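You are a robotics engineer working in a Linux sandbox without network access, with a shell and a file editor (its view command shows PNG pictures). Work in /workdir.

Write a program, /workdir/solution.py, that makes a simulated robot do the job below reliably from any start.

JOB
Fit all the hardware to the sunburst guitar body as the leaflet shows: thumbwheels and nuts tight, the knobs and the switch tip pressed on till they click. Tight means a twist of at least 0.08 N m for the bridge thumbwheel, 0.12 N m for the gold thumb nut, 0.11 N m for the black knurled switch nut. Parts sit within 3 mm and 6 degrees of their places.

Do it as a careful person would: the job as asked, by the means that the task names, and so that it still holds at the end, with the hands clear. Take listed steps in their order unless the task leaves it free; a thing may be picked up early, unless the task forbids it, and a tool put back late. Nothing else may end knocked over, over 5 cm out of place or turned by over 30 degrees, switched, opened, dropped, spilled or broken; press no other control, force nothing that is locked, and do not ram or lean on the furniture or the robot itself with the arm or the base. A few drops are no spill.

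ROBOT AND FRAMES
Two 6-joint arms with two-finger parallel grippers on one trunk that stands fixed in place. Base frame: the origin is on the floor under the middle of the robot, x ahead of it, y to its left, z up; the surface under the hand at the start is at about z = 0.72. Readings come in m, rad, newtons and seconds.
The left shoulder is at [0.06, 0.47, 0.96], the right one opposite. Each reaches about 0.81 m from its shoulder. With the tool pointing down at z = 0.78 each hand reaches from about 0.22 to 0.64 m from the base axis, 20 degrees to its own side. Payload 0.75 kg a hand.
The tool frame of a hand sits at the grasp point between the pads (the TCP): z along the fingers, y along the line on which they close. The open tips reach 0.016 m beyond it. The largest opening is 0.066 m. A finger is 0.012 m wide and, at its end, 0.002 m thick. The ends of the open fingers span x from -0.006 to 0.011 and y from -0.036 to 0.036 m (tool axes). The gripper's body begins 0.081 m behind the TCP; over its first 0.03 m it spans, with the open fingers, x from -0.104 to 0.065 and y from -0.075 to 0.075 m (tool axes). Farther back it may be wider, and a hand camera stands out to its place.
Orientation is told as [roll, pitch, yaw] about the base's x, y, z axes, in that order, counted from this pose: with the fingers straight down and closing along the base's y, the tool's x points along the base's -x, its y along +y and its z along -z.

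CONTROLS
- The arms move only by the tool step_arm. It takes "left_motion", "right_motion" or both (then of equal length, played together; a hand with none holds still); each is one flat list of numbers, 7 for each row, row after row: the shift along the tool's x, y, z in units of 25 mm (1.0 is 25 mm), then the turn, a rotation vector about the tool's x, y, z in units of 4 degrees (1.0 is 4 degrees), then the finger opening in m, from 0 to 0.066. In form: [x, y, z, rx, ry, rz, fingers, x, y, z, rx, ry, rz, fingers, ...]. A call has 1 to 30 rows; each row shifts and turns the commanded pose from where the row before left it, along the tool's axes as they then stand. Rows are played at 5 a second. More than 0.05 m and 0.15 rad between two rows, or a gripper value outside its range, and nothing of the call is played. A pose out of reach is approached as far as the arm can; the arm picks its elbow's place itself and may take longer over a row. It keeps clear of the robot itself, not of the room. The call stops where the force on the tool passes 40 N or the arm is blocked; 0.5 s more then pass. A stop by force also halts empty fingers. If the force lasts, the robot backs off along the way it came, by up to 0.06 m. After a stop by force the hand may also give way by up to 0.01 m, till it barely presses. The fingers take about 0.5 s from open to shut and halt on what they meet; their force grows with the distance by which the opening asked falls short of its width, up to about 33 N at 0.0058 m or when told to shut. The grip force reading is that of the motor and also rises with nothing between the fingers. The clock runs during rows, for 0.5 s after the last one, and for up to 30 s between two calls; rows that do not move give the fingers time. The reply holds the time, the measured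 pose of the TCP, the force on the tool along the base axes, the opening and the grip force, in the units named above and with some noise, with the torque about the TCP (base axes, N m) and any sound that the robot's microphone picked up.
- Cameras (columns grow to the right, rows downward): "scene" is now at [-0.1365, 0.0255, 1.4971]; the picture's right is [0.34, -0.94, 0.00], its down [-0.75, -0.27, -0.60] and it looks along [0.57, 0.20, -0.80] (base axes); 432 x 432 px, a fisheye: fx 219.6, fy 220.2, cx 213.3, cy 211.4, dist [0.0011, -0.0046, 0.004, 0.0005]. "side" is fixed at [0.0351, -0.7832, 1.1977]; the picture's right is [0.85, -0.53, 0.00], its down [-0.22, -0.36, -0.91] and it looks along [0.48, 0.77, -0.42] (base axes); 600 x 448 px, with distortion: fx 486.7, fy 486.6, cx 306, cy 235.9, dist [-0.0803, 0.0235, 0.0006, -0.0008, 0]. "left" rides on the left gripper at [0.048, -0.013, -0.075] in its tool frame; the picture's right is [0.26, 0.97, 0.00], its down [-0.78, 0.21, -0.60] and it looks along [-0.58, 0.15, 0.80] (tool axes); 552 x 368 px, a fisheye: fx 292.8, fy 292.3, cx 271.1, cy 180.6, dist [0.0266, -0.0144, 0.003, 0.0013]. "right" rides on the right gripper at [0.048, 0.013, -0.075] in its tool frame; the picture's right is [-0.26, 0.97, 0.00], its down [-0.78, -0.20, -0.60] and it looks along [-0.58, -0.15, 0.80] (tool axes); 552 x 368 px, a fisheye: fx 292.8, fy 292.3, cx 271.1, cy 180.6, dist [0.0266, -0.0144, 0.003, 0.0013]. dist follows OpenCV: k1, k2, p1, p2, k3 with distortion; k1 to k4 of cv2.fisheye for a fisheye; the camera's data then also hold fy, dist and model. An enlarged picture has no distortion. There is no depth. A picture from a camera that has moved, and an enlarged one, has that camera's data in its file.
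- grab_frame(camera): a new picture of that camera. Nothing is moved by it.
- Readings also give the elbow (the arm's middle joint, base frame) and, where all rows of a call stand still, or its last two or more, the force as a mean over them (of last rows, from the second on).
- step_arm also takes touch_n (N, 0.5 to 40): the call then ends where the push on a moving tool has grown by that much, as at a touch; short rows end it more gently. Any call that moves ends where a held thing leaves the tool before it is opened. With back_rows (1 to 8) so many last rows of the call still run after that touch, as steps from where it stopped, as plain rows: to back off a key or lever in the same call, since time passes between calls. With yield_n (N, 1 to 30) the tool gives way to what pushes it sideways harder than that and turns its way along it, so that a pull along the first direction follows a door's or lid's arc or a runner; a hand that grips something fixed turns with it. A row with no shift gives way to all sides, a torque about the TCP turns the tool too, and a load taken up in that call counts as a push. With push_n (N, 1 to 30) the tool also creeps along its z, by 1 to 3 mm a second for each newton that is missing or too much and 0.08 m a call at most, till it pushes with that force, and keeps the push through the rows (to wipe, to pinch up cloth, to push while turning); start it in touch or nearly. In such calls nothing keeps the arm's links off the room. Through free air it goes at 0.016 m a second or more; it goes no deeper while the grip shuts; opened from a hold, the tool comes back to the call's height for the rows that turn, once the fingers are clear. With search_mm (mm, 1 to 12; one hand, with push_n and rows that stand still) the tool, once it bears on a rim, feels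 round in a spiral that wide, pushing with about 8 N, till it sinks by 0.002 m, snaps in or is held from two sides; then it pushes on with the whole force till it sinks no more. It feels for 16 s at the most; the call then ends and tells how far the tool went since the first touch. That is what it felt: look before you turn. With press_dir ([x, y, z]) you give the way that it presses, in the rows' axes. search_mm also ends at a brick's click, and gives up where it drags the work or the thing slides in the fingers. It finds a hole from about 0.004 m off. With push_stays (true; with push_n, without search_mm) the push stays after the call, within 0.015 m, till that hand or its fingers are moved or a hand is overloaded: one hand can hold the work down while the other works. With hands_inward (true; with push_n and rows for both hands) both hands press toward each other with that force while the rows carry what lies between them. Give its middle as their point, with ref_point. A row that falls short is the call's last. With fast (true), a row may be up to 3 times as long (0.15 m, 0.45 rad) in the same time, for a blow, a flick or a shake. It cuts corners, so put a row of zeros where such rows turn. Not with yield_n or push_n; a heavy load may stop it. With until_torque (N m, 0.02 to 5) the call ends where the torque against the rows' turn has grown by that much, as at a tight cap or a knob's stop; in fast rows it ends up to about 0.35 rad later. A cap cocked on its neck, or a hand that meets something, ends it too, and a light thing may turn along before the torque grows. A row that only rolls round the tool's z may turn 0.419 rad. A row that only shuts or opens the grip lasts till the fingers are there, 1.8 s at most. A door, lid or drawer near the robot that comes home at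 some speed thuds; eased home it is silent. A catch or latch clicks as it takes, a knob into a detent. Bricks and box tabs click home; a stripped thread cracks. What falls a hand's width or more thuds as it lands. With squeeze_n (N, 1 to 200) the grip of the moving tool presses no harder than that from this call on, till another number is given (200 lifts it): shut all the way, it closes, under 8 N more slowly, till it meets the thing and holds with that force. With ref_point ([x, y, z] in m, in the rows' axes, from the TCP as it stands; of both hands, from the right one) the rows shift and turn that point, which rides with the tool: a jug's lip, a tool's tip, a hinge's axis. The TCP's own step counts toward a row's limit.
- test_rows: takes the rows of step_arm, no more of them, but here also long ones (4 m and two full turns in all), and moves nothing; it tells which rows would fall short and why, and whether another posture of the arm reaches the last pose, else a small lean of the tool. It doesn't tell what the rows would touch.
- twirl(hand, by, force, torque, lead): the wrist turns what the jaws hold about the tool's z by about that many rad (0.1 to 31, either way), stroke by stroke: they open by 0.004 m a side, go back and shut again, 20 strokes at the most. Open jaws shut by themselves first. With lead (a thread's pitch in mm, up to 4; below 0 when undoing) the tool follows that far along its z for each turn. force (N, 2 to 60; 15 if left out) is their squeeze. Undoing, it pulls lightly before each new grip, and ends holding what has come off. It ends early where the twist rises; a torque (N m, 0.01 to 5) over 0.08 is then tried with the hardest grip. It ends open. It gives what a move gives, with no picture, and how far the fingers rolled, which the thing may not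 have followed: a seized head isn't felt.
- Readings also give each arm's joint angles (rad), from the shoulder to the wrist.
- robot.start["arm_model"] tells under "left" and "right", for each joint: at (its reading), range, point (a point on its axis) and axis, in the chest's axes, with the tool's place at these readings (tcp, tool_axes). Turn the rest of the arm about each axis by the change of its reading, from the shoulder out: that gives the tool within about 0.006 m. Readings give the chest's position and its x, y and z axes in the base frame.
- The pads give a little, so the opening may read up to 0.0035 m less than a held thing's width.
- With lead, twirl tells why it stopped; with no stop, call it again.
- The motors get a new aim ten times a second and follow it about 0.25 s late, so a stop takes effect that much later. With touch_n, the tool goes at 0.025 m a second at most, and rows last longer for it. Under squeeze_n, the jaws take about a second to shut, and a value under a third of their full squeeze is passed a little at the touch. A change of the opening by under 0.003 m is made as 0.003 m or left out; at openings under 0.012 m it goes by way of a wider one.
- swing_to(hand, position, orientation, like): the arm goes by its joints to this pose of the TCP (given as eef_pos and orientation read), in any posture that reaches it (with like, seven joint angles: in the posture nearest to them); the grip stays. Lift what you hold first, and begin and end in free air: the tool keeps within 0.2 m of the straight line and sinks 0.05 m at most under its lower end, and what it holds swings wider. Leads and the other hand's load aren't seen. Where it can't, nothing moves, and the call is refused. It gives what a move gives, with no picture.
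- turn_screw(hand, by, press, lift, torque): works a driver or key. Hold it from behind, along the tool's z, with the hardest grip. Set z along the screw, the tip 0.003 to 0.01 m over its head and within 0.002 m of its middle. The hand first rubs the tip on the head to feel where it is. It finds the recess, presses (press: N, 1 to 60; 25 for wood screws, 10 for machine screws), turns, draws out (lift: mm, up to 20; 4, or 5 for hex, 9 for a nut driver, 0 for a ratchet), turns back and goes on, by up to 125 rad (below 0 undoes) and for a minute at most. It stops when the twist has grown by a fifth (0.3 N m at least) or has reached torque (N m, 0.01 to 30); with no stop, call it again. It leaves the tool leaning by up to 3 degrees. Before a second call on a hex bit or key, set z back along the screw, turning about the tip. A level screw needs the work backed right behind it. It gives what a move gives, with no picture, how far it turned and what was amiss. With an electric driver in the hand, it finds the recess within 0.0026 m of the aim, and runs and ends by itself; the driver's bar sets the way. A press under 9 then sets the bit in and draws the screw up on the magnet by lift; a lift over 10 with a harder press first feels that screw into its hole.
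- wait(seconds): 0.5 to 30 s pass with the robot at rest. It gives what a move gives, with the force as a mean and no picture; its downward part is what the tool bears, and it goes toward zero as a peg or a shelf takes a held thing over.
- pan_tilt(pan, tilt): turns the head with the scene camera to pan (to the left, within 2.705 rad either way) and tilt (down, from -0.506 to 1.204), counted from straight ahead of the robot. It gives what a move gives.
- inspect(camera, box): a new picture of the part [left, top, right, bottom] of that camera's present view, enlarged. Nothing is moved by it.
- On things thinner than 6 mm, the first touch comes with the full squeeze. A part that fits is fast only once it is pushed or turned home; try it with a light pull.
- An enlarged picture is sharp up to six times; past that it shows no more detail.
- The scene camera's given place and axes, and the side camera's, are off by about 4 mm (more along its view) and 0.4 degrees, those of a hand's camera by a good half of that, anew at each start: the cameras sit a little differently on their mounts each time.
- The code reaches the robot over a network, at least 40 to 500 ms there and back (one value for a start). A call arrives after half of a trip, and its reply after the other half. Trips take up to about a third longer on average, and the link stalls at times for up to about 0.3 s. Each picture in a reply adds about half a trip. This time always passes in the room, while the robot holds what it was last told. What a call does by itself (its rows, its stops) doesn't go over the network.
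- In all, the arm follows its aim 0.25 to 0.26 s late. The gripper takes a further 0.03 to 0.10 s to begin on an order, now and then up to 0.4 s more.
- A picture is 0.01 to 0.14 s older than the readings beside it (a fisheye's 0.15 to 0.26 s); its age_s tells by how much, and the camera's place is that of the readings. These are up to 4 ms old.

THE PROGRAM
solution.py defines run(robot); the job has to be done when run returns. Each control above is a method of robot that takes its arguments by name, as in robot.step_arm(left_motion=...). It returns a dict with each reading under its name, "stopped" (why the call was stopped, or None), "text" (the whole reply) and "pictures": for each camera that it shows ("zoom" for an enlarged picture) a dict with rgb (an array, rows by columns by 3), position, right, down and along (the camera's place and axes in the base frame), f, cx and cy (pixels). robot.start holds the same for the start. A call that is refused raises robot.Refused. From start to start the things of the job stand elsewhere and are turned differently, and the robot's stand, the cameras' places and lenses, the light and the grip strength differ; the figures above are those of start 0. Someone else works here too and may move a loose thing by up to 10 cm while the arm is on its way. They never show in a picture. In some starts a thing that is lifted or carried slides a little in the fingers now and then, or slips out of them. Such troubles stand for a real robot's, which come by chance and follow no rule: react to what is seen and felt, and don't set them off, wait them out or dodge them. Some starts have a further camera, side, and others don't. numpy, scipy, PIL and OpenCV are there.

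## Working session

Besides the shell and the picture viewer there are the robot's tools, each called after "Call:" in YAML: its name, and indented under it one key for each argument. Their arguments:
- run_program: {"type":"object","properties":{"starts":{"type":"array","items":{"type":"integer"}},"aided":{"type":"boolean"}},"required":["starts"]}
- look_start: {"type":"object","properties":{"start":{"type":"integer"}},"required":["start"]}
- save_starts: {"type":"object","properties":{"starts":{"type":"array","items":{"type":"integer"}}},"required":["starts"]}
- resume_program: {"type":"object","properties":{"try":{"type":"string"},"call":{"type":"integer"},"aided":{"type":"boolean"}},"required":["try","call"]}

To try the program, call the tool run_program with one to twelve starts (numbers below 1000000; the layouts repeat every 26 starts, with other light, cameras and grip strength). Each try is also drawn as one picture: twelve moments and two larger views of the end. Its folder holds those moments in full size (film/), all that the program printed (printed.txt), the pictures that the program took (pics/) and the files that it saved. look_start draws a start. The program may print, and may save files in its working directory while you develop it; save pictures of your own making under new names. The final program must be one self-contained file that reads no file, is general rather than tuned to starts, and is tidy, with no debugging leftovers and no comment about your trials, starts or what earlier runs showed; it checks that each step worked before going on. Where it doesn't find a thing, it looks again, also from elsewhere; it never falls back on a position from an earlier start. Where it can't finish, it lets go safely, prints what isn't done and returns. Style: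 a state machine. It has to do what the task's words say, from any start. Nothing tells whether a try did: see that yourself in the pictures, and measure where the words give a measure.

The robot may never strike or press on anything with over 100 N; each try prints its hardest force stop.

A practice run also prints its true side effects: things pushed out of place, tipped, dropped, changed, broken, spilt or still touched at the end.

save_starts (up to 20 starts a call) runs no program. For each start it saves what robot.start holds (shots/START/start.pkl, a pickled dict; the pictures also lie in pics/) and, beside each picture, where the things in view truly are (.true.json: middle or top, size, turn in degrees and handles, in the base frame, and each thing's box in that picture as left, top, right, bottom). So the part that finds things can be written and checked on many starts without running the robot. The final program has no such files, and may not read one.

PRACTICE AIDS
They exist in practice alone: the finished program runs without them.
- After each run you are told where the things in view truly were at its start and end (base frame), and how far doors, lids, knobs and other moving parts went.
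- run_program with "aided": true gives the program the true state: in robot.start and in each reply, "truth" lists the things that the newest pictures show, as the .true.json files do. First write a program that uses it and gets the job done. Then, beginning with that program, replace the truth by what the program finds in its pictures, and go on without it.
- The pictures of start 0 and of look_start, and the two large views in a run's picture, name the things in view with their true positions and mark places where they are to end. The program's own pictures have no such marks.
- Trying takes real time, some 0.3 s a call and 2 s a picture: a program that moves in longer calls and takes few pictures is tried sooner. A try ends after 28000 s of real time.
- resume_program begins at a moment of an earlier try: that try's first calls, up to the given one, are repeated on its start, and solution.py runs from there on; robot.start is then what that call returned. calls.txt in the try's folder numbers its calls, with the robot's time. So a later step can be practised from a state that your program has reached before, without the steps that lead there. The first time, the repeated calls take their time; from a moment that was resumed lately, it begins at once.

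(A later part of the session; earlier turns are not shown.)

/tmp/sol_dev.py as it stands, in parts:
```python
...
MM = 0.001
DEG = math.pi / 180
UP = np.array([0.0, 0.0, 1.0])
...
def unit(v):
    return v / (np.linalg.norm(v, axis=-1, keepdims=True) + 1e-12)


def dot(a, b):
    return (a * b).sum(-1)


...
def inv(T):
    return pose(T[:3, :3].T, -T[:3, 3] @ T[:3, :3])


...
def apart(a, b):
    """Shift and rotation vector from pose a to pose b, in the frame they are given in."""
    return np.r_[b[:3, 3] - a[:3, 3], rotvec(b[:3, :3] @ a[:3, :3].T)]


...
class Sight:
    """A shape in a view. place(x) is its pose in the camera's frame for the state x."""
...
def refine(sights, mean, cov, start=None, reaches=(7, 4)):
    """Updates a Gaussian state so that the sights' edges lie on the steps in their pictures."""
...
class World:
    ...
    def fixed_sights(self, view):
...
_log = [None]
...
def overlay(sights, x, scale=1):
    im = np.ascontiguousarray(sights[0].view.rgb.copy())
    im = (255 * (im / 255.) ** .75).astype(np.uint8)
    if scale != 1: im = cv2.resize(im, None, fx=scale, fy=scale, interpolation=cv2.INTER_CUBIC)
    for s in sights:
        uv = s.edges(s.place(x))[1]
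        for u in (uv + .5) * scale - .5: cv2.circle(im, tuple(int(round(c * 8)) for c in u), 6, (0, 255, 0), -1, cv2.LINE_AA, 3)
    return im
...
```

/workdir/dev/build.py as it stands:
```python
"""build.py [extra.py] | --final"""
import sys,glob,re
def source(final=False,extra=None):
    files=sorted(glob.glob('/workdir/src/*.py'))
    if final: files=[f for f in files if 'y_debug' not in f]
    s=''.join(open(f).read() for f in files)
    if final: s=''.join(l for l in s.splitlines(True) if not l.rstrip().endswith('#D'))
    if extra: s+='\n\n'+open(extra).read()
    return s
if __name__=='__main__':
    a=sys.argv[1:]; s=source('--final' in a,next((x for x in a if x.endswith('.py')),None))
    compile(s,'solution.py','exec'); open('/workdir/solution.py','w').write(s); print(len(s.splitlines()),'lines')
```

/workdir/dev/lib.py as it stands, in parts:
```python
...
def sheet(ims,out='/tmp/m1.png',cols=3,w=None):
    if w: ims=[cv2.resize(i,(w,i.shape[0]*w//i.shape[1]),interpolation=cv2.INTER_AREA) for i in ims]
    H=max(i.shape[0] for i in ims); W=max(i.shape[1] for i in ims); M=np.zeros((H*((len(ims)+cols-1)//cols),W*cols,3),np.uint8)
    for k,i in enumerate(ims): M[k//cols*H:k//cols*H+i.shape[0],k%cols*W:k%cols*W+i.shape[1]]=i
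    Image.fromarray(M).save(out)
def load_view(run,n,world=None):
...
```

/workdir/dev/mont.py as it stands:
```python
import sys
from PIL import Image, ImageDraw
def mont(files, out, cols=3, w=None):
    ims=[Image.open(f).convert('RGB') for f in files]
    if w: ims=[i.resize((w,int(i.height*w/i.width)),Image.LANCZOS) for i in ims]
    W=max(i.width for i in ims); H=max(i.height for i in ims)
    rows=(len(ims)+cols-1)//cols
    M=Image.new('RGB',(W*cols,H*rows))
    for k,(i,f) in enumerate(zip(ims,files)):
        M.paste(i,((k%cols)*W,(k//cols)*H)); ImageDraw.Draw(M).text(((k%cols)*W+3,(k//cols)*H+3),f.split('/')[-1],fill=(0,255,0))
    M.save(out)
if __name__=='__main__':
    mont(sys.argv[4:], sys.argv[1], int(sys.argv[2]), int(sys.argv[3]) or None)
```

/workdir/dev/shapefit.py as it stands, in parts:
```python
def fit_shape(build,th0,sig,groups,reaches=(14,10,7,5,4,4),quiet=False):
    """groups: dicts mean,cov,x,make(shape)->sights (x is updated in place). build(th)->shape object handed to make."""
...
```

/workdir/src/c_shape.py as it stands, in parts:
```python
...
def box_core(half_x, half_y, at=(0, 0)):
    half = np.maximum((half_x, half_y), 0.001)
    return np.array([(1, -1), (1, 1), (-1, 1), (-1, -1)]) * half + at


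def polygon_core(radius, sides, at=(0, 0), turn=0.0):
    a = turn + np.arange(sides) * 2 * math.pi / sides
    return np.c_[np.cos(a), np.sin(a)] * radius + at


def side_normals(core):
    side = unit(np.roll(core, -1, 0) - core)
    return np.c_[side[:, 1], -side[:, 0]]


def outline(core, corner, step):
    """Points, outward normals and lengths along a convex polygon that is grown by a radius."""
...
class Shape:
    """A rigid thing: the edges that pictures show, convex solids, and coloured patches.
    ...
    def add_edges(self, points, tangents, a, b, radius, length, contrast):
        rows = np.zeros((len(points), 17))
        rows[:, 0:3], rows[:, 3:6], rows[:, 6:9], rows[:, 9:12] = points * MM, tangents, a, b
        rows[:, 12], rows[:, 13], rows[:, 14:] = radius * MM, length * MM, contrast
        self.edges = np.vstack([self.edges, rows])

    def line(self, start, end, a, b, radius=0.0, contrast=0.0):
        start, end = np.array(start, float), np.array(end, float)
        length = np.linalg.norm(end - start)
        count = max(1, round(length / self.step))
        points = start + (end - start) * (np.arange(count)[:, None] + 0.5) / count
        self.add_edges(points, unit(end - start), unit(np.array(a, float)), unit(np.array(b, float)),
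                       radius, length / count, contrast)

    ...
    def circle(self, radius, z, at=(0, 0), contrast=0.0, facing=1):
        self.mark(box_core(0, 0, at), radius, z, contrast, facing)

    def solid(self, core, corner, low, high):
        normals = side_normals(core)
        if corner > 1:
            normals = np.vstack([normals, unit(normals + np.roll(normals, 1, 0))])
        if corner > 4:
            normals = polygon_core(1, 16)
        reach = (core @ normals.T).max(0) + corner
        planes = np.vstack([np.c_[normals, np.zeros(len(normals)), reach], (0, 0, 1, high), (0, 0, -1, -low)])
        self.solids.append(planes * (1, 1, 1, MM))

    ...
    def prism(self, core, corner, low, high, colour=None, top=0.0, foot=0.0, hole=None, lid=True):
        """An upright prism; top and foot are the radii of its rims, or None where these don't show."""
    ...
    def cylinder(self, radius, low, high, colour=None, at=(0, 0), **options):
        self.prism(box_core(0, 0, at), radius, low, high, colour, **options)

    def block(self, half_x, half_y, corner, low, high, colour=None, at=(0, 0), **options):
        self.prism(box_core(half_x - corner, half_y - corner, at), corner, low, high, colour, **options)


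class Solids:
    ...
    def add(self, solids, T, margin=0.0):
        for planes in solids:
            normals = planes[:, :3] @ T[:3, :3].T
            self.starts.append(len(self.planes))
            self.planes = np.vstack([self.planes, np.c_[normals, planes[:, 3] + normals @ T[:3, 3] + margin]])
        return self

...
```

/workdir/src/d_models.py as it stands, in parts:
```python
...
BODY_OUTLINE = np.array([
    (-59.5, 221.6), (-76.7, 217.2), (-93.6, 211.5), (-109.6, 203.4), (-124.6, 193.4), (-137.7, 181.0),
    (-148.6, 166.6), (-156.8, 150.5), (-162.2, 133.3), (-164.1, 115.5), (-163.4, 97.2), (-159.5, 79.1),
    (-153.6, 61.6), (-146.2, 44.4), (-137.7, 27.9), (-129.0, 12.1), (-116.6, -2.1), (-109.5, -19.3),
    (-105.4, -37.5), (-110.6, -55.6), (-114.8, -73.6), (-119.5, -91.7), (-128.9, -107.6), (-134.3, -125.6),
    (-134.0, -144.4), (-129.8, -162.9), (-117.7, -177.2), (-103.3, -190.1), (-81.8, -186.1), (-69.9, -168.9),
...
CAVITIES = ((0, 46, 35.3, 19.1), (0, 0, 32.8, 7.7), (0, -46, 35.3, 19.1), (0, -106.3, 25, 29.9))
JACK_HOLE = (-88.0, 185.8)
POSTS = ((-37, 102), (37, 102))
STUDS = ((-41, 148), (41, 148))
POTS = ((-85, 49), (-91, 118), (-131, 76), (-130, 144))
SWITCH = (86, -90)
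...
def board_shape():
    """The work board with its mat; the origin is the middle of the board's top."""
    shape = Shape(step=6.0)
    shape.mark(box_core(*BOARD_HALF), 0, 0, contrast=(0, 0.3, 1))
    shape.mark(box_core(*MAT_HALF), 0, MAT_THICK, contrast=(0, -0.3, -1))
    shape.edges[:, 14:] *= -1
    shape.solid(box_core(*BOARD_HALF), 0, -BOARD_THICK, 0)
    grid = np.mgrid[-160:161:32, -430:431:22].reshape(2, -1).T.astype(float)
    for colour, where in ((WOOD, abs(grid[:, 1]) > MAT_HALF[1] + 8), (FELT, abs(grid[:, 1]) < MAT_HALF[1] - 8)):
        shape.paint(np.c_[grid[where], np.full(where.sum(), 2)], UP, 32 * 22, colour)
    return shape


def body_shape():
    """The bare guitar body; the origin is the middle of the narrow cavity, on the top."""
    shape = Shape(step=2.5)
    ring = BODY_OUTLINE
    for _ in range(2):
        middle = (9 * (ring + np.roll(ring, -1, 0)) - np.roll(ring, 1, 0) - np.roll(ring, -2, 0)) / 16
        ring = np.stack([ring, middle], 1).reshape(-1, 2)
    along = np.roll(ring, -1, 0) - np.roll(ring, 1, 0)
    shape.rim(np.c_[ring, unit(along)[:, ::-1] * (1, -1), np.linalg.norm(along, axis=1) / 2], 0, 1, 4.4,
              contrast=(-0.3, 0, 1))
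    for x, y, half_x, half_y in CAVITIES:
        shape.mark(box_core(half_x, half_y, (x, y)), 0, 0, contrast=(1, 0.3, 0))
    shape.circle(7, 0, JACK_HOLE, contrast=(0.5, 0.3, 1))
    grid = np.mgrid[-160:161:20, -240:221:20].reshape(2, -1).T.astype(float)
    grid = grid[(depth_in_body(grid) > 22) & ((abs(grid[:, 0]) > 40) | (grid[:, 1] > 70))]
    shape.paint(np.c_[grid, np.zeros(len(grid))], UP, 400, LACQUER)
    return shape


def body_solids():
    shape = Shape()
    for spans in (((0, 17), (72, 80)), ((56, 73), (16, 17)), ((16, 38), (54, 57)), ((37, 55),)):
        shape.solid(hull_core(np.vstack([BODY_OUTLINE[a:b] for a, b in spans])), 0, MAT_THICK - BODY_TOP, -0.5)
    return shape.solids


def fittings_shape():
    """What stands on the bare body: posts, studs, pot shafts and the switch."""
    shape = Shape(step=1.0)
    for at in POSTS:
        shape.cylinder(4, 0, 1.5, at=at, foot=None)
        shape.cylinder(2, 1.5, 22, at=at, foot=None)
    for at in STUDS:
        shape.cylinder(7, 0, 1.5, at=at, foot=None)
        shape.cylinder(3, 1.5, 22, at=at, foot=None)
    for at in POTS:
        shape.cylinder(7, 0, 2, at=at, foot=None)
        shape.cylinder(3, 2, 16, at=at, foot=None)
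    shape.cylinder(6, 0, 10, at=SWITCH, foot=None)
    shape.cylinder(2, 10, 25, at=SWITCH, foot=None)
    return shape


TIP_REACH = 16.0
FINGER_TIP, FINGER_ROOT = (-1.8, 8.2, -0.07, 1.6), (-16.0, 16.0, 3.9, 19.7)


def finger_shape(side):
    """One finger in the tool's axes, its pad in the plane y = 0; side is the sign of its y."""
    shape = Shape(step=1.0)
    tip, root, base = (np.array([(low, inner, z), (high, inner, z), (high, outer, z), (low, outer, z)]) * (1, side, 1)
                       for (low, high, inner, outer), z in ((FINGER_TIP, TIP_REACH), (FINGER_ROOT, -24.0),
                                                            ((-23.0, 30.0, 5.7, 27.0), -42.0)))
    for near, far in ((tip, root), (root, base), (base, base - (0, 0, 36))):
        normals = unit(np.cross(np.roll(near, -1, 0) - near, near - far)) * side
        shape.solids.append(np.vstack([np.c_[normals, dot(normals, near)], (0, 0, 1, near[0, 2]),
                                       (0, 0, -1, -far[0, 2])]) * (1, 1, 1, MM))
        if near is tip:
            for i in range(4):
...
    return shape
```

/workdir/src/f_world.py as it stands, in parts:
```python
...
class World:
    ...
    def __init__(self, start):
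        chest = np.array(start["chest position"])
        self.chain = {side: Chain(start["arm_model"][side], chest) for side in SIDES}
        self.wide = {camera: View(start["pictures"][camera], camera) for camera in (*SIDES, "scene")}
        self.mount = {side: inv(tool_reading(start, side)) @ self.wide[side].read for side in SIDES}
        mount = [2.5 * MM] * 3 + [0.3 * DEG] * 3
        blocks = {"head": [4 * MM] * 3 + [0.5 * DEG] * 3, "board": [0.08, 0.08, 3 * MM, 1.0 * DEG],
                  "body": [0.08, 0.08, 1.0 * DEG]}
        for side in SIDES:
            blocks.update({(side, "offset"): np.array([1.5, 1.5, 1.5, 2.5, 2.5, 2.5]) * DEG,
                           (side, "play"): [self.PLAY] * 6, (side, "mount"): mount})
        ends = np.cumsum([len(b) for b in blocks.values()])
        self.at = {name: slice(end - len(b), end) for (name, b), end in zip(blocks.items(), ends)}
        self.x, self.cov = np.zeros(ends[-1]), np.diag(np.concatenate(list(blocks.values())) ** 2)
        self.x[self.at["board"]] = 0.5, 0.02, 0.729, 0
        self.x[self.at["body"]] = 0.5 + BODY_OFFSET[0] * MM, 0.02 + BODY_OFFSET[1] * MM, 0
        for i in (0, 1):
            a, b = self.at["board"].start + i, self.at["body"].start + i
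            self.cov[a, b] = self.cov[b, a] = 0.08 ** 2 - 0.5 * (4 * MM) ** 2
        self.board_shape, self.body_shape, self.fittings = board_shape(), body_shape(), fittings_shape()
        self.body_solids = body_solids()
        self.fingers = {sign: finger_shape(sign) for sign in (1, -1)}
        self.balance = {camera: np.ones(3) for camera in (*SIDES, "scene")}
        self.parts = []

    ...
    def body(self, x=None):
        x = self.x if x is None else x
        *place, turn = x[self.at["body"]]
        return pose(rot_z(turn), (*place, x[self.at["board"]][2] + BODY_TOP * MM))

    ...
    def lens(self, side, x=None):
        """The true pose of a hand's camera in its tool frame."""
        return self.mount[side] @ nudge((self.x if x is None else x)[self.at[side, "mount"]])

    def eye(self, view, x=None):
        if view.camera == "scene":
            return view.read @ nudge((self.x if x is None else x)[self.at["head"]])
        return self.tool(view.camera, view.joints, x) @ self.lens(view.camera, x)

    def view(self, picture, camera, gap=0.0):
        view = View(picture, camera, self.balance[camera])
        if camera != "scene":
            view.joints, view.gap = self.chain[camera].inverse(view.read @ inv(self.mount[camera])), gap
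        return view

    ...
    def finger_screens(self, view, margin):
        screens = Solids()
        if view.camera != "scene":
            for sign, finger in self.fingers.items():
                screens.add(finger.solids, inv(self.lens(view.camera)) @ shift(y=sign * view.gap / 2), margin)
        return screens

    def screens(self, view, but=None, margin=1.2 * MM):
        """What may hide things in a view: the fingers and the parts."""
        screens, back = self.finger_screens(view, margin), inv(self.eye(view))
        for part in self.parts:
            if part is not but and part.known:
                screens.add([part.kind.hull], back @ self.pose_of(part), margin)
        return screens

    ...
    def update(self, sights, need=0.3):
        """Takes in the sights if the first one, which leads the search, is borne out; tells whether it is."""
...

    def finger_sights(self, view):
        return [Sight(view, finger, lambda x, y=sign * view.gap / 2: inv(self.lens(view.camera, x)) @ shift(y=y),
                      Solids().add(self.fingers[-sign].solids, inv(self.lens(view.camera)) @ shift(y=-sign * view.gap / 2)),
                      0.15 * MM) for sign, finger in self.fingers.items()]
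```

View /tmp/m1.png

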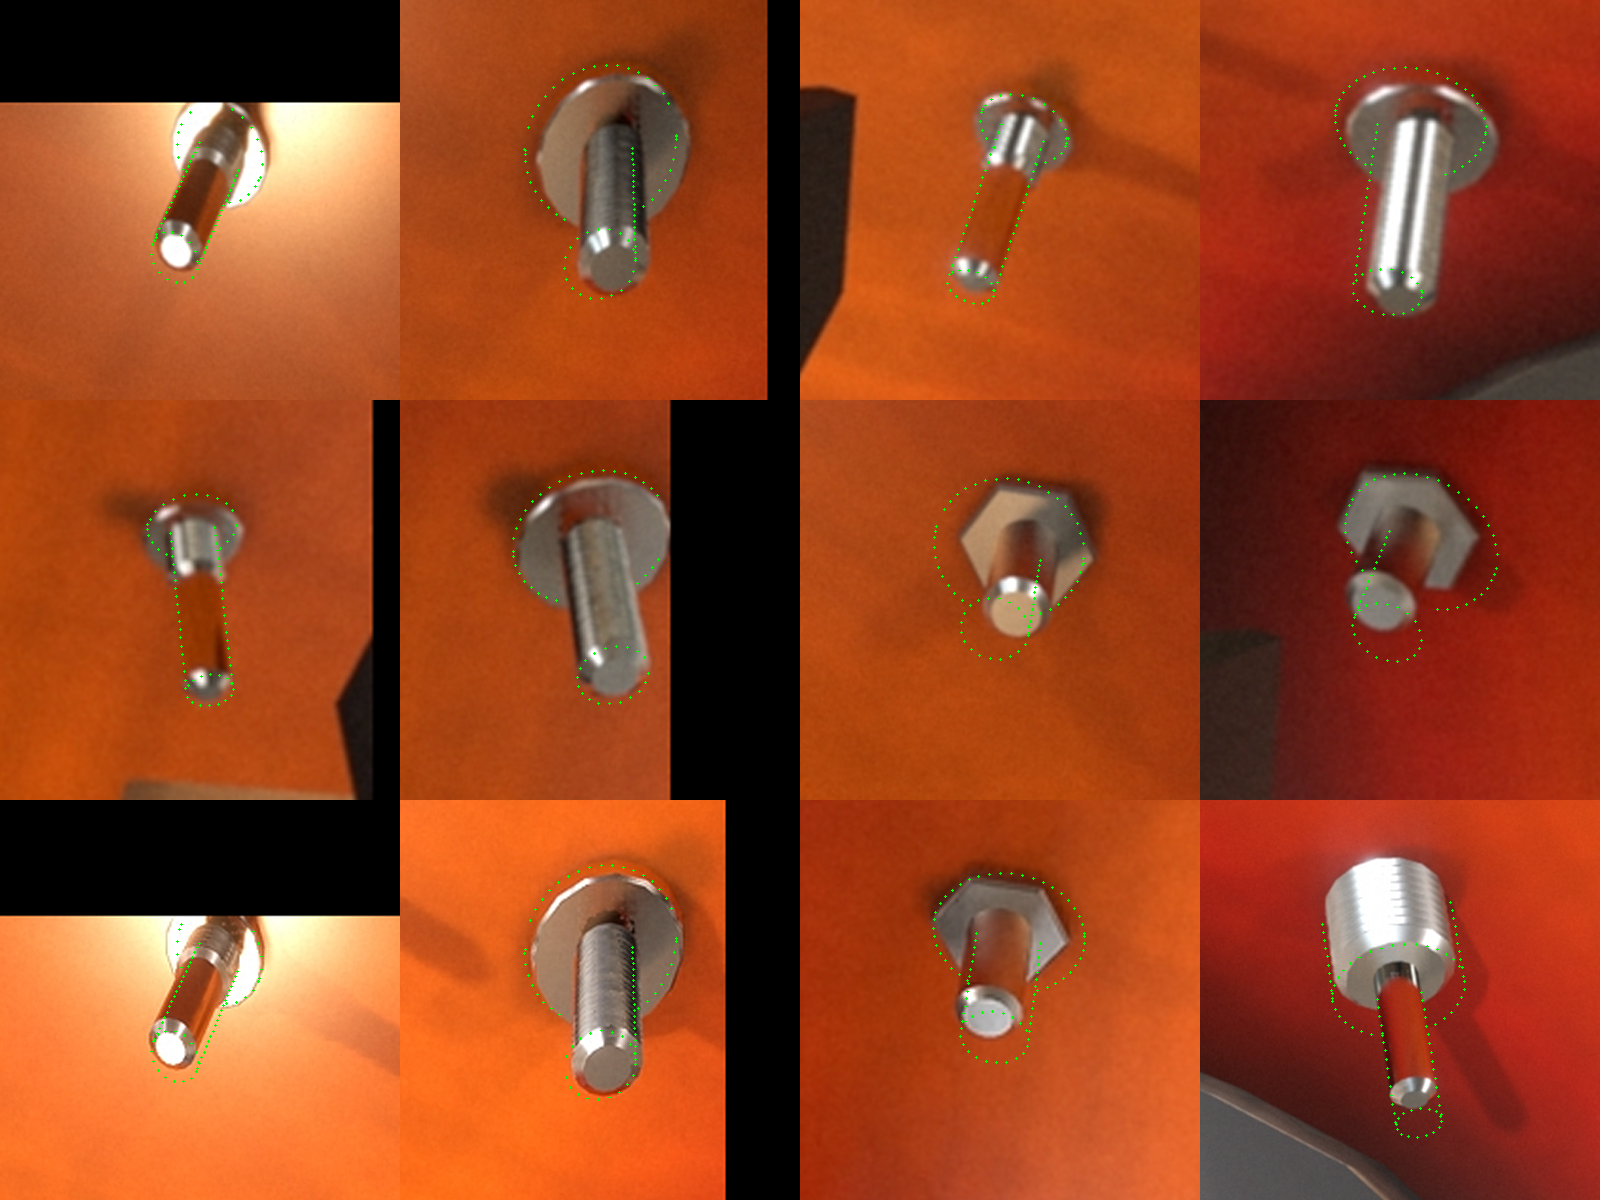

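```bash
cd /workdir; python3 - <<'EOF'
p='src/c_shape.py'; s=open(p).read()
old=s[s.index("        normals = side_normals(core)\n        if corner > 1:"):s.index("        planes = np.vstack([np.c_[normals")]
new='''        normals = side_normals(core)
        if corner > 0.6:
            normals = polygon_core(1, 16 if corner > 4 else 8)
        reach = (core @ normals.T).max(0) + corner * math.cos(math.pi / len(normals))
'''
s=s.replace(old,new)
s=s.replace('''    def block(self''','''    def pin(self, radius, low, high, chamfer, at):
        self.cylinder(radius, low, high, at=at, top=1.5 * chamfer, foot=None)
        self.circle(radius - chamfer, high, at)

    def block(self''')
open(p,'w').write(s)
p='src/d_models.py'; s=open(p).read()
old=s[s.index("    for at in POSTS:"):s.index("TIP_REACH = ")]
new='''    for at in POSTS:
        shape.cylinder(F[0], 0, F[1], at=at, top=0.75, foot=None)
        shape.cylinder(F[2], F[1], F[3], at=at, top=None, foot=None)
        shape.pin(F[4], F[3], F[5], F[6], at)
    for at in STUDS:
        shape.cylinder(F[7], 0, F[8], at=at, top=0.75, foot=None)
        shape.pin(F[9], F[8], F[10], F[11], at)
    for at in POTS:
        shape.prism(polygon_core(F[12], 6, at, F[13] * DEG), 0, 0, F[14])
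        shape.pin(F[15], F[14], F[16], F[17], at)
    shape.pin(F[18], 0, F[19], F[20], SWITCH)
    shape.pin(F[21], F[19], F[22], F[23], SWITCH)
    return shape


F = [4.5, 1.5, 2.5, 8, 2, 20.5, 0.7, 7, 1.5, 3, 21.5, 0.9, 6.3, 0, 2, 3, 13, 0.7, 6, 9, 0.9, 2, 22, 0.7]
'''
s=s.replace(old,new)
old=s[s.index("def finger_shape(side)"):]
new='''def fingers_shape(gap):
    """Both fingers in the tool's axes, their tips a gap apart."""
    shape = Shape(step=1.0)
    for side in (1, -1):
        tip, root, base = ((np.array([(low, inner, z), (high, inner, z), (high, outer, z), (low, outer, z)])
                            + (0, gap / 2, 0)) * (1, side, 1) for z, low, high, inner, outer in FINGER)
        for near, far in ((tip, root), (root, base), (base, base - (0, 0, 39))):
            normals = unit(np.cross(np.roll(near, -1, 0) - near, near - far)) * side
            shape.solids.append(np.vstack([np.c_[normals, dot(normals, near)], (0, 0, 1, near[0, 2]),
                                           (0, 0, -1, -far[0, 2])]) * (1, 1, 1, MM))
            for i in range(4 if near is tip else 0):
                shape.line(tip[i], root[i], normals[i - 1], normals[i], contrast=(0, 0, 1))
                shape.line(tip[i], tip[(i + 1) % 4], normals[i], UP, contrast=(0, 0, 1))
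    return shape
'''
s=s.replace(old,new)
old=s[s.index("TIP_REACH = "):s.index("def fingers_shape")]
s=s.replace(old,'''# Sections of a finger: z, then its extent in x, and in y from the tip's inner face.
FINGER = ((16.0, -1.8, 8.2, -0.07, 1.6), (-24.0, -16.0, 16.0, 3.9, 19.7), (-42.0, -23.0, 30.0, 5.7, 27.0))


''')
open(p,'w').write(s)
p='src/f_world.py'; s=open(p).read()
s=s.replace("        self.fingers = {sign: finger_shape(sign) for sign in (1, -1)}\n","")
old=s[s.index("            for sign, finger in self.fingers.items():"):s.index("        return screens\n\n    def screens")]
s=s.replace(old,"            screens.add(fingers_shape(view.gap / MM).solids, inv(self.lens(view.camera)), margin)\n")
old=s[s.index("    def finger_sights"):]
s=s.replace(old,'''    def finger_sight(self, view):
        return Sight(view, fingers_shape(view.gap / MM), lambda x: inv(self.lens(view.camera, x)), None, 0.15 * MM)
''')
open(p,'w').write(s)
EOF
cat > /tmp/t.py <<'EOF'
exec(open('/workdir/dev/lib.py').read()); exec(open('/workdir/dev/shapefit.py').read())
np.set_printoptions(precision=2)
ims=[]
for run in ('012_start10','012_start1'):
  for n in (9,31):
    v,w=load_view(run,n); s=w.finger_sight(v); w.update([s]); print(w.lens(v.camera)[:3,3]*1e3); ims.append(overlay([s],w.x))
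v,w=load_view('012_start10',19)
for t in (0,10,20,30,40,50):
    F[13]=t; v,w=load_view('012_start10',23); s=Sight(v,w.fittings,lambda x:inv(w.eye(v,x))@w.body(x)); refine([s],w.x,w.cov*4,None,(12,8,4)); print(t,s.match)
sheet(ims,cols=2)
EOF
python3 /tmp/t.py
```

```text
update left doubt 20.2 ((0.702 671))
[ 47.68 -12.78 -75.16]
update right doubt 21.3 ((0.727 680))
[ 47.02  10.68 -75.48]
update left doubt 20 ((0.835 643))
[ 46.93 -12.54 -70.62]
update right doubt 21.3 ((0.646 712))
[ 51.04  12.32 -73.77]
0 0.2993528274815491
10 0.2576394366873167
20 0.2225610992386489
30 0.21619470381684924
40 0.2068950702700165
50 0.22189148707449405
```

```bash
cd /workdir; cat > /tmp/t.py <<'EOF'
exec(open('/workdir/dev/lib.py').read()); exec(open('/workdir/dev/shapefit.py').read())
np.set_printoptions(precision=2); _log[0]=open('/dev/null','w')
O0=BODY_OUTLINE.copy(); ON=unit(np.roll(O0,-1,0)-np.roll(O0,1,0))[:,::-1]*(1,-1)
src=open('/workdir/src/d_models.py').read()
exec(src[src.index('def body_shape'):src.index('def body_solids')].replace('shape.circle(7,','shape.circle(JR,').replace('    grid = np.mgrid','    return shape\n    grid = np.mgrid').replace('1, 4.4,','1, RE,'))
geo=[46,35.3,19.1,32.8,7.7,-46,-106.3,25,29.9,-88,185.8,7, 37,102.5,41,148.5,-85,49,-91,118,-131,76,-130,144,86,-90,4.4]
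th0=np.r_[geo,F,np.zeros(80)]; ng=len(geo); nf=len(F); sig=np.r_[np.ones(ng)*1.5,np.ones(nf)*.7,np.ones(80)*1.5]; sig[ng+13]=3
cache={}
def bld(th):
    global CAVITIES,JACK_HOLE,JR,POSTS,STUDS,POTS,SWITCH,F,BODY_OUTLINE,RE
    g=th; CAVITIES=((0,g[0],g[1],g[2]),(0,0,g[3],g[4]),(0,g[5],g[1],g[2]),(0,g[6],g[7],g[8])); JACK_HOLE=g[9:11]; JR=g[11]
    POSTS=((-g[12],g[13]),(g[12],g[13])); STUDS=((-g[14],g[15]),(g[14],g[15])); POTS=g[16:24].reshape(4,2); SWITCH=g[24:26]; RE=g[26]; F=th[ng:ng+nf]; BODY_OUTLINE=O0+ON*th[ng+nf:,None]
    k1=tuple(np.r_[th[:12],th[26],th[ng+nf:]]); k2=tuple(np.r_[th[12:26],F])
    if k1 not in cache: cache[k1]=body_shape()
    if k2 not in cache: cache[k2]=fittings_shape()
    return cache[k1],cache[k2]
G=[]
for run in ('012_start10','012_start1'):
    for ns in [(n,) for n in (8,10,11,12,13,30,32,33,34,35)]+[(n,n+1) for n in list(range(14,30,2))+list(range(36,44,2))]:
        vs=[load_view(run,n)[0] for n in ns]; v,w=load_view(run,ns[-1]+(len(ns)==1)); h=vs[0].camera
        cov=w.cov*0; b=w.at[h,'play']; cov[b,b]=np.eye(6)*.003**2; b=w.at['body']; cov[b,b]=np.diag([.001,.001,.003])**2
        base=[w.fixed_sights(v) for v in vs]
        def make(sh,base=base,w=w):
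            S=[]
            for (b,m) in base:
                S+=[Sight(b.view,sh[0],b.place,b.screens,b.slack),m]
                if b.view.focus[0]>500: S.append(Sight(b.view,sh[1],b.place,w.__dict__.setdefault('sc',w.screens(b.view)),.08*MM))
            return S
        G.append(dict(mean=w.x,cov=cov,x=w.x.copy(),make=make))
th,sd=fit_shape(bld,th0,sig,G,(14,10,7,5,4,4)); print(th[:ng],sd[:ng],th[ng:ng+nf],sd[ng:ng+nf],th[ng+nf:],sep='\n'); bld(th); pickle.dump((th,BODY_OUTLINE),open('/tmp/th.pkl','wb'))
print([np.round([s.match for s in g['sights']],2).tolist() for g in G[:22]])
sheet([overlay(G[i]['sights'][2:],G[i]['x']) for i in (11,12,13,15,19,34)])
EOF
time python3 /tmp/t.py
```

```text
Traceback (most recent call last):
  File "/tmp/t.py", line 20, in <module>
    vs=[load_view(run,n)[0] for n in ns]; v,w=load_view(run,ns[-1]+(len(ns)==1)); h=vs[0].camera
        ~~~~~~~~~^^^^^^^
  File "<string>", line 16, in load_view
  File "/tmp/sol_dev.py", line 716, in __init__
    self.board_shape, self.body_shape, self.fittings = board_shape(), body_shape(), fittings_shape()
                                                                      ~~~~~~~~~~^^
  File "<string>", line 9, in body_shape
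NameError: name 'RE' is not defined

real	0m0.181s
user	0m0.147s
sys	0m0.028s
```

View /tmp/m1.png

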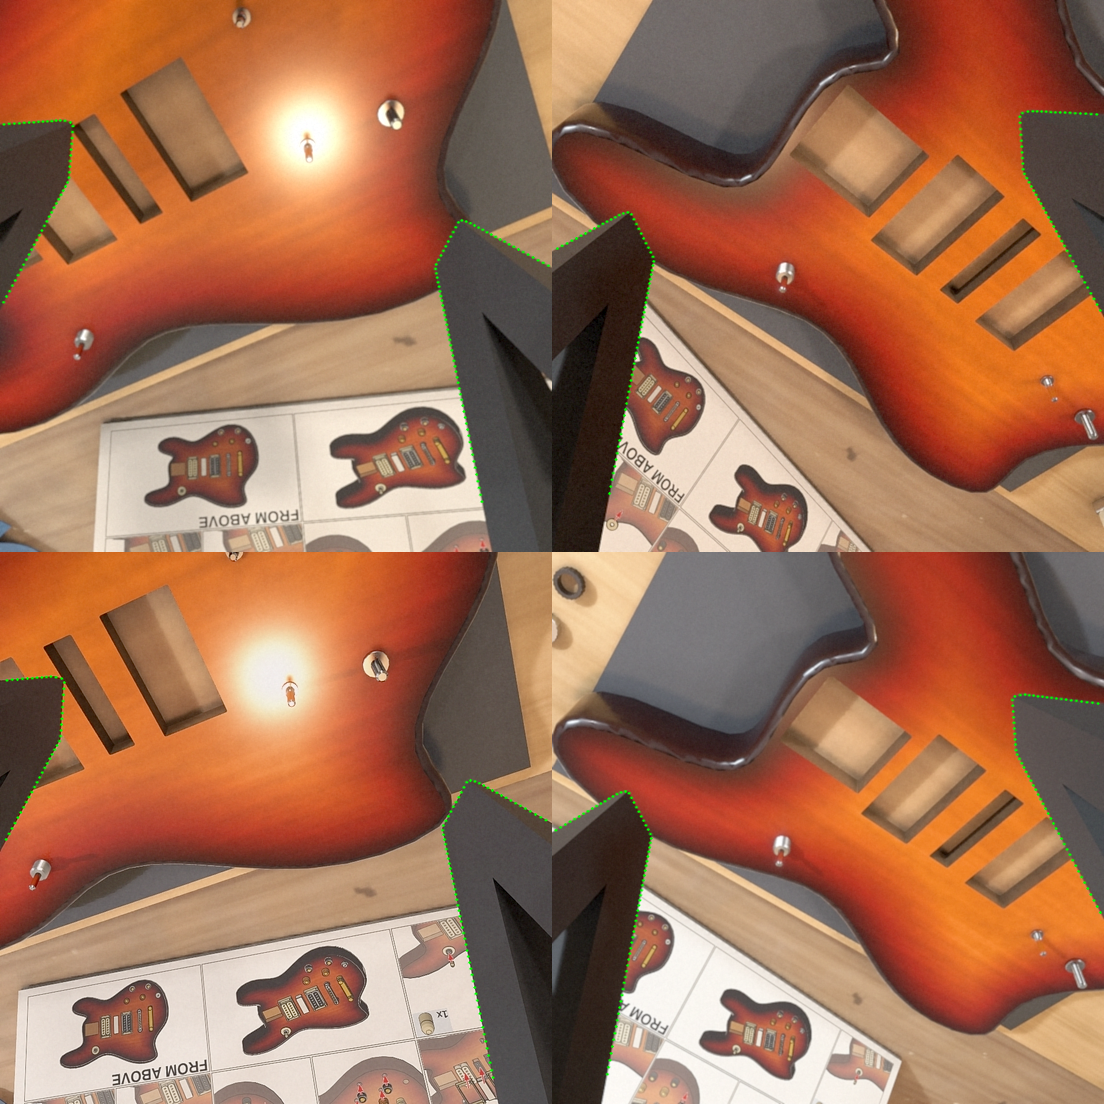

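```bash
cd /workdir; wc -l src/*; sed -i 's/^cache={}/cache={}; RE=4.4; JR=7/' /tmp/t.py; time python3 /tmp/t.py
```

```text
   10 src/a_head.py
  125 src/b_geometry.py
  173 src/c_shape.py
  125 src/d_models.py
  254 src/e_vision.py
  130 src/f_world.py
  111 src/g_arm.py
   74 src/i_survey.py
   34 src/y_debug.py
 1036 total
match 0.639
[  46.06   35.5    19.44   33.28    8.1   -46.18 -106.4    25.03   30.05  -88.59  186.33    7.21   37.22  102.08   41.23  149.3   -88.05   47.98  -92.34  118.81 -133.53   75.27 -131.66  145.9    85.88  -91.14    5.55]
[0.05 0.03 0.02 0.06 0.03 0.05 0.1  0.05 0.08 0.12 0.13 0.06 0.03 0.07 0.04 0.08 0.07 0.09 0.07 0.09 0.08 0.1  0.09 0.1  0.13 0.16 0.18]
[ 4.37  2.59  2.49  8.11  1.93 20.02  0.07  6.86  2.96  2.98 22.16  0.98  6.48  0.19  0.52  2.96 11.88  0.01  5.48  9.76  1.02  1.97 22.86 -0.06]
[0.04 0.15 0.04 0.7  0.02 0.07 0.04 0.04 0.18 0.02 0.09 0.03 0.02 0.38 0.07 0.02 0.06 0.03 0.02 0.19 0.03 0.02 0.17 0.03]
[ 0.87  0.74  0.94  0.74  0.76  0.77  0.98  0.73  0.58  0.59  0.23  0.52  0.12  0.36  0.22  0.5   4.09  0.18  0.3   0.44  2.55  0.56 -2.    0.94  0.37  0.78  1.54 -0.96  0.17  0.57  0.46  0.56 -0.49  0.27 -0.24 -0.84
 -0.37 -0.65  0.34  0.7   0.23  0.    0.49  0.7   1.02  0.5   0.49  0.51  0.47  0.43  0.56  0.55  0.37  0.34  0.54  0.34  0.41  0.12  0.31  0.28  0.48  0.32  0.51  0.52  0.57  0.54  0.64  0.89  0.99  0.27  0.54  1.12
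  0.71  0.74  0.46  0.68  0.81  0.75  0.7   0.7 ]
[[0.65, 0.61], [0.67, 0.54], [0.69, 0.51], [0.62, 0.62], [0.67, 0.59], [0.77, 0.63], [0.67, 0.67], [0.79, 0.43], [0.74, 0.68], [0.61, 0.66], [0.71, 0.65, 0.9, 0.0, 0.63], [0.59, 0.41, 0.86, 0.0, 0.74], [0.79, 0.41, 0.77, 0.68, 0.67], [0.67, 0.66, 0.0, 0.0, 0.7], [0.64, 0.6, 0.86, 0.0, 0.7], [0.58, 0.45, 0.73, 0.65, 0.65], [0.69, 0.61, 0.79, 0.0, 0.0], [0.62, 0.18, 0.87, 0.0, 0.0], [0.81, 0.6, 0.04, 0.62, 0.77], [0.66, 0.58, 0.01, 0.0, 0.79], [0.84, 0.64, 0.49, 0.6, 0.81], [0.74, 0.4, 0.85, 0.0, 0.0]]
real	1m1.532s
user	0m59.967s
sys	0m0.888s
```

View /tmp/m1.png

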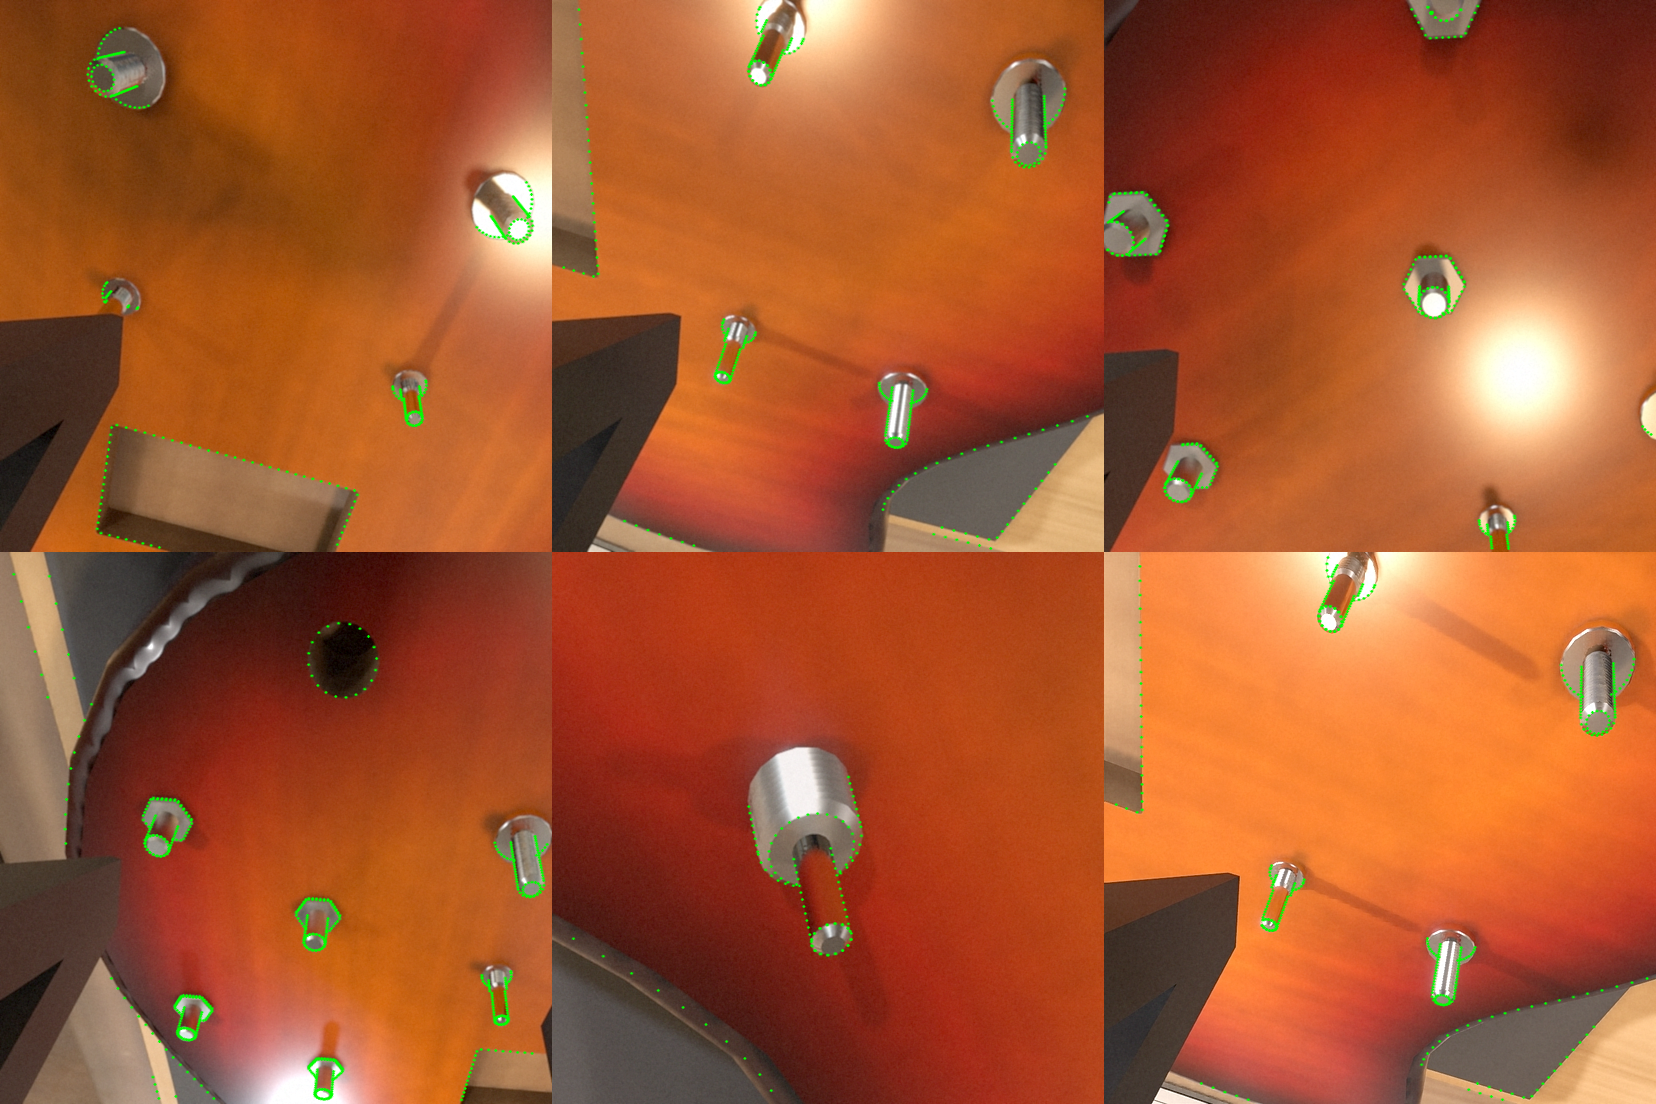

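```bash
cd /workdir; python3 - <<'EOF'
p='src/c_shape.py'; s=open(p).read()
old=s[s.index("    def pin(self"):s.index("    def block(self")]
s=s.replace(old,'''    def pin(self, radius, low, high, chamfer, at, foot=None):
        """A cylinder with a chamfered top."""
        self.cylinder(radius, low, high - chamfer, at=at, top=None, foot=foot)
        self.solid(box_core(0, 0, at), radius - chamfer, low, high)
        for size, z, upper in ((radius, high - chamfer, 0), (radius - chamfer, high, 1)):
            path = outline(box_core(0, 0, at), size, self.step)
            out = np.c_[path[:, 2:4], np.zeros(len(path))]
            self.add_edges(np.c_[path[:, :2], np.full(len(path), z)], np.cross(out, UP), unit(out + UP),
                           UP if upper else out, 0, path[:, 4], 0)

''')
open(p,'w').write(s)
p='src/d_models.py'; s=open(p).read()
s=s.replace("top=0.75, foot=None)","top=0.75)").replace("F[20], SWITCH)","F[20], SWITCH, foot=0.0)")
s=s.replace("F = [4.5, 1.5, 2.5, 8, 2, 20.5, 0.7, 7, 1.5, 3, 21.5, 0.9, 6.3, 0, 2, 3, 13, 0.7, 6, 9, 0.9, 2, 22, 0.7]","F = [4.4, 2, 2.5, 8, 2, 20.7, 0.8, 6.9, 2, 3, 22.1, 1.0, 6.4, 0, 1.5, 3, 12.5, 0.7, 5.5, 9.8, 1.0, 2, 23.6, 0.8]")
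open(p,'w').write(s)
s=open('/tmp/t.py').read()
s=s.replace("geo=[46,35.3,19.1,32.8,7.7,-46,-106.3,25,29.9,-88,185.8,7, 37,102.5,41,148.5,-85,49,-91,118,-131,76,-130,144,86,-90,4.4]","geo=[46,35.5,19.4,33.3,8.1,-46.1,-106.3,25,30,-88.5,186.3,7.2, 37.2,102,41.2,149.3,-88,48,-92.3,118.8,-133.5,75.3,-131.6,145.9,85.9,-91.1,5]").replace("(14,10,7,5,4,4)","(10,7,5,4,4)")
s=s.replace("print([np.round([s.match","#print([np.round([s.match")
open('/tmp/t.py','w').write(s)
EOF
python3 /tmp/t.py; python3 dev/mont.py /tmp/m2.png 3 550 runs/012_start10/o/*_head.jpg runs/012_start1/o/*_head.jpg
```

```text
match 0.632
[  46.06   35.51   19.44   33.27    8.11  -46.18 -106.42   25.03   30.06  -88.96  186.39    7.23   37.32  101.94   41.39  149.29  -88.31   47.8   -92.65  118.72 -133.85   75.1  -132.05  145.82   86.21  -90.87    6.04]
[0.05 0.03 0.02 0.06 0.03 0.05 0.1  0.05 0.08 0.11 0.13 0.06 0.03 0.07 0.04 0.08 0.07 0.09 0.06 0.09 0.08 0.1  0.09 0.1  0.08 0.12 0.18]
[ 4.14  2.82  2.5   8.14  1.92 19.56  0.03  6.7   3.22  3.01 21.57  1.02  6.52  0.27  0.32  2.96 11.67  0.    5.5   9.15  1.03  1.99 23.17  0.82]
[0.03 0.15 0.04 0.69 0.02 0.07 0.03 0.02 0.13 0.02 0.08 0.03 0.02 0.36 0.06 0.02 0.06 0.02 0.02 0.05 0.02 0.01 0.06 0.03]
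[ 1.03  0.9   1.18  0.98  1.04  1.06  1.31  1.12  0.96  0.92  0.53  0.87  0.48  0.7   0.54  0.71  4.69  0.47  0.35  0.51  2.72  0.78 -2.21  1.01  0.45  0.94  1.76 -0.87  0.33  0.63  0.53  0.64 -0.42  0.35 -0.28 -0.54
  2.35 -0.44  0.57  0.71  0.2  -0.09  0.41  0.82  1.25  0.69  0.69  0.72  0.69  0.65  0.76  0.76  0.49  0.53  0.7   0.54  0.57  0.27  0.45  0.42  0.6   0.44  0.62  0.63  0.69  0.67  0.79  1.07  1.13  0.48  0.68  1.26
  0.82  0.76  0.54  0.77  0.9   0.87  0.81  0.85]
```

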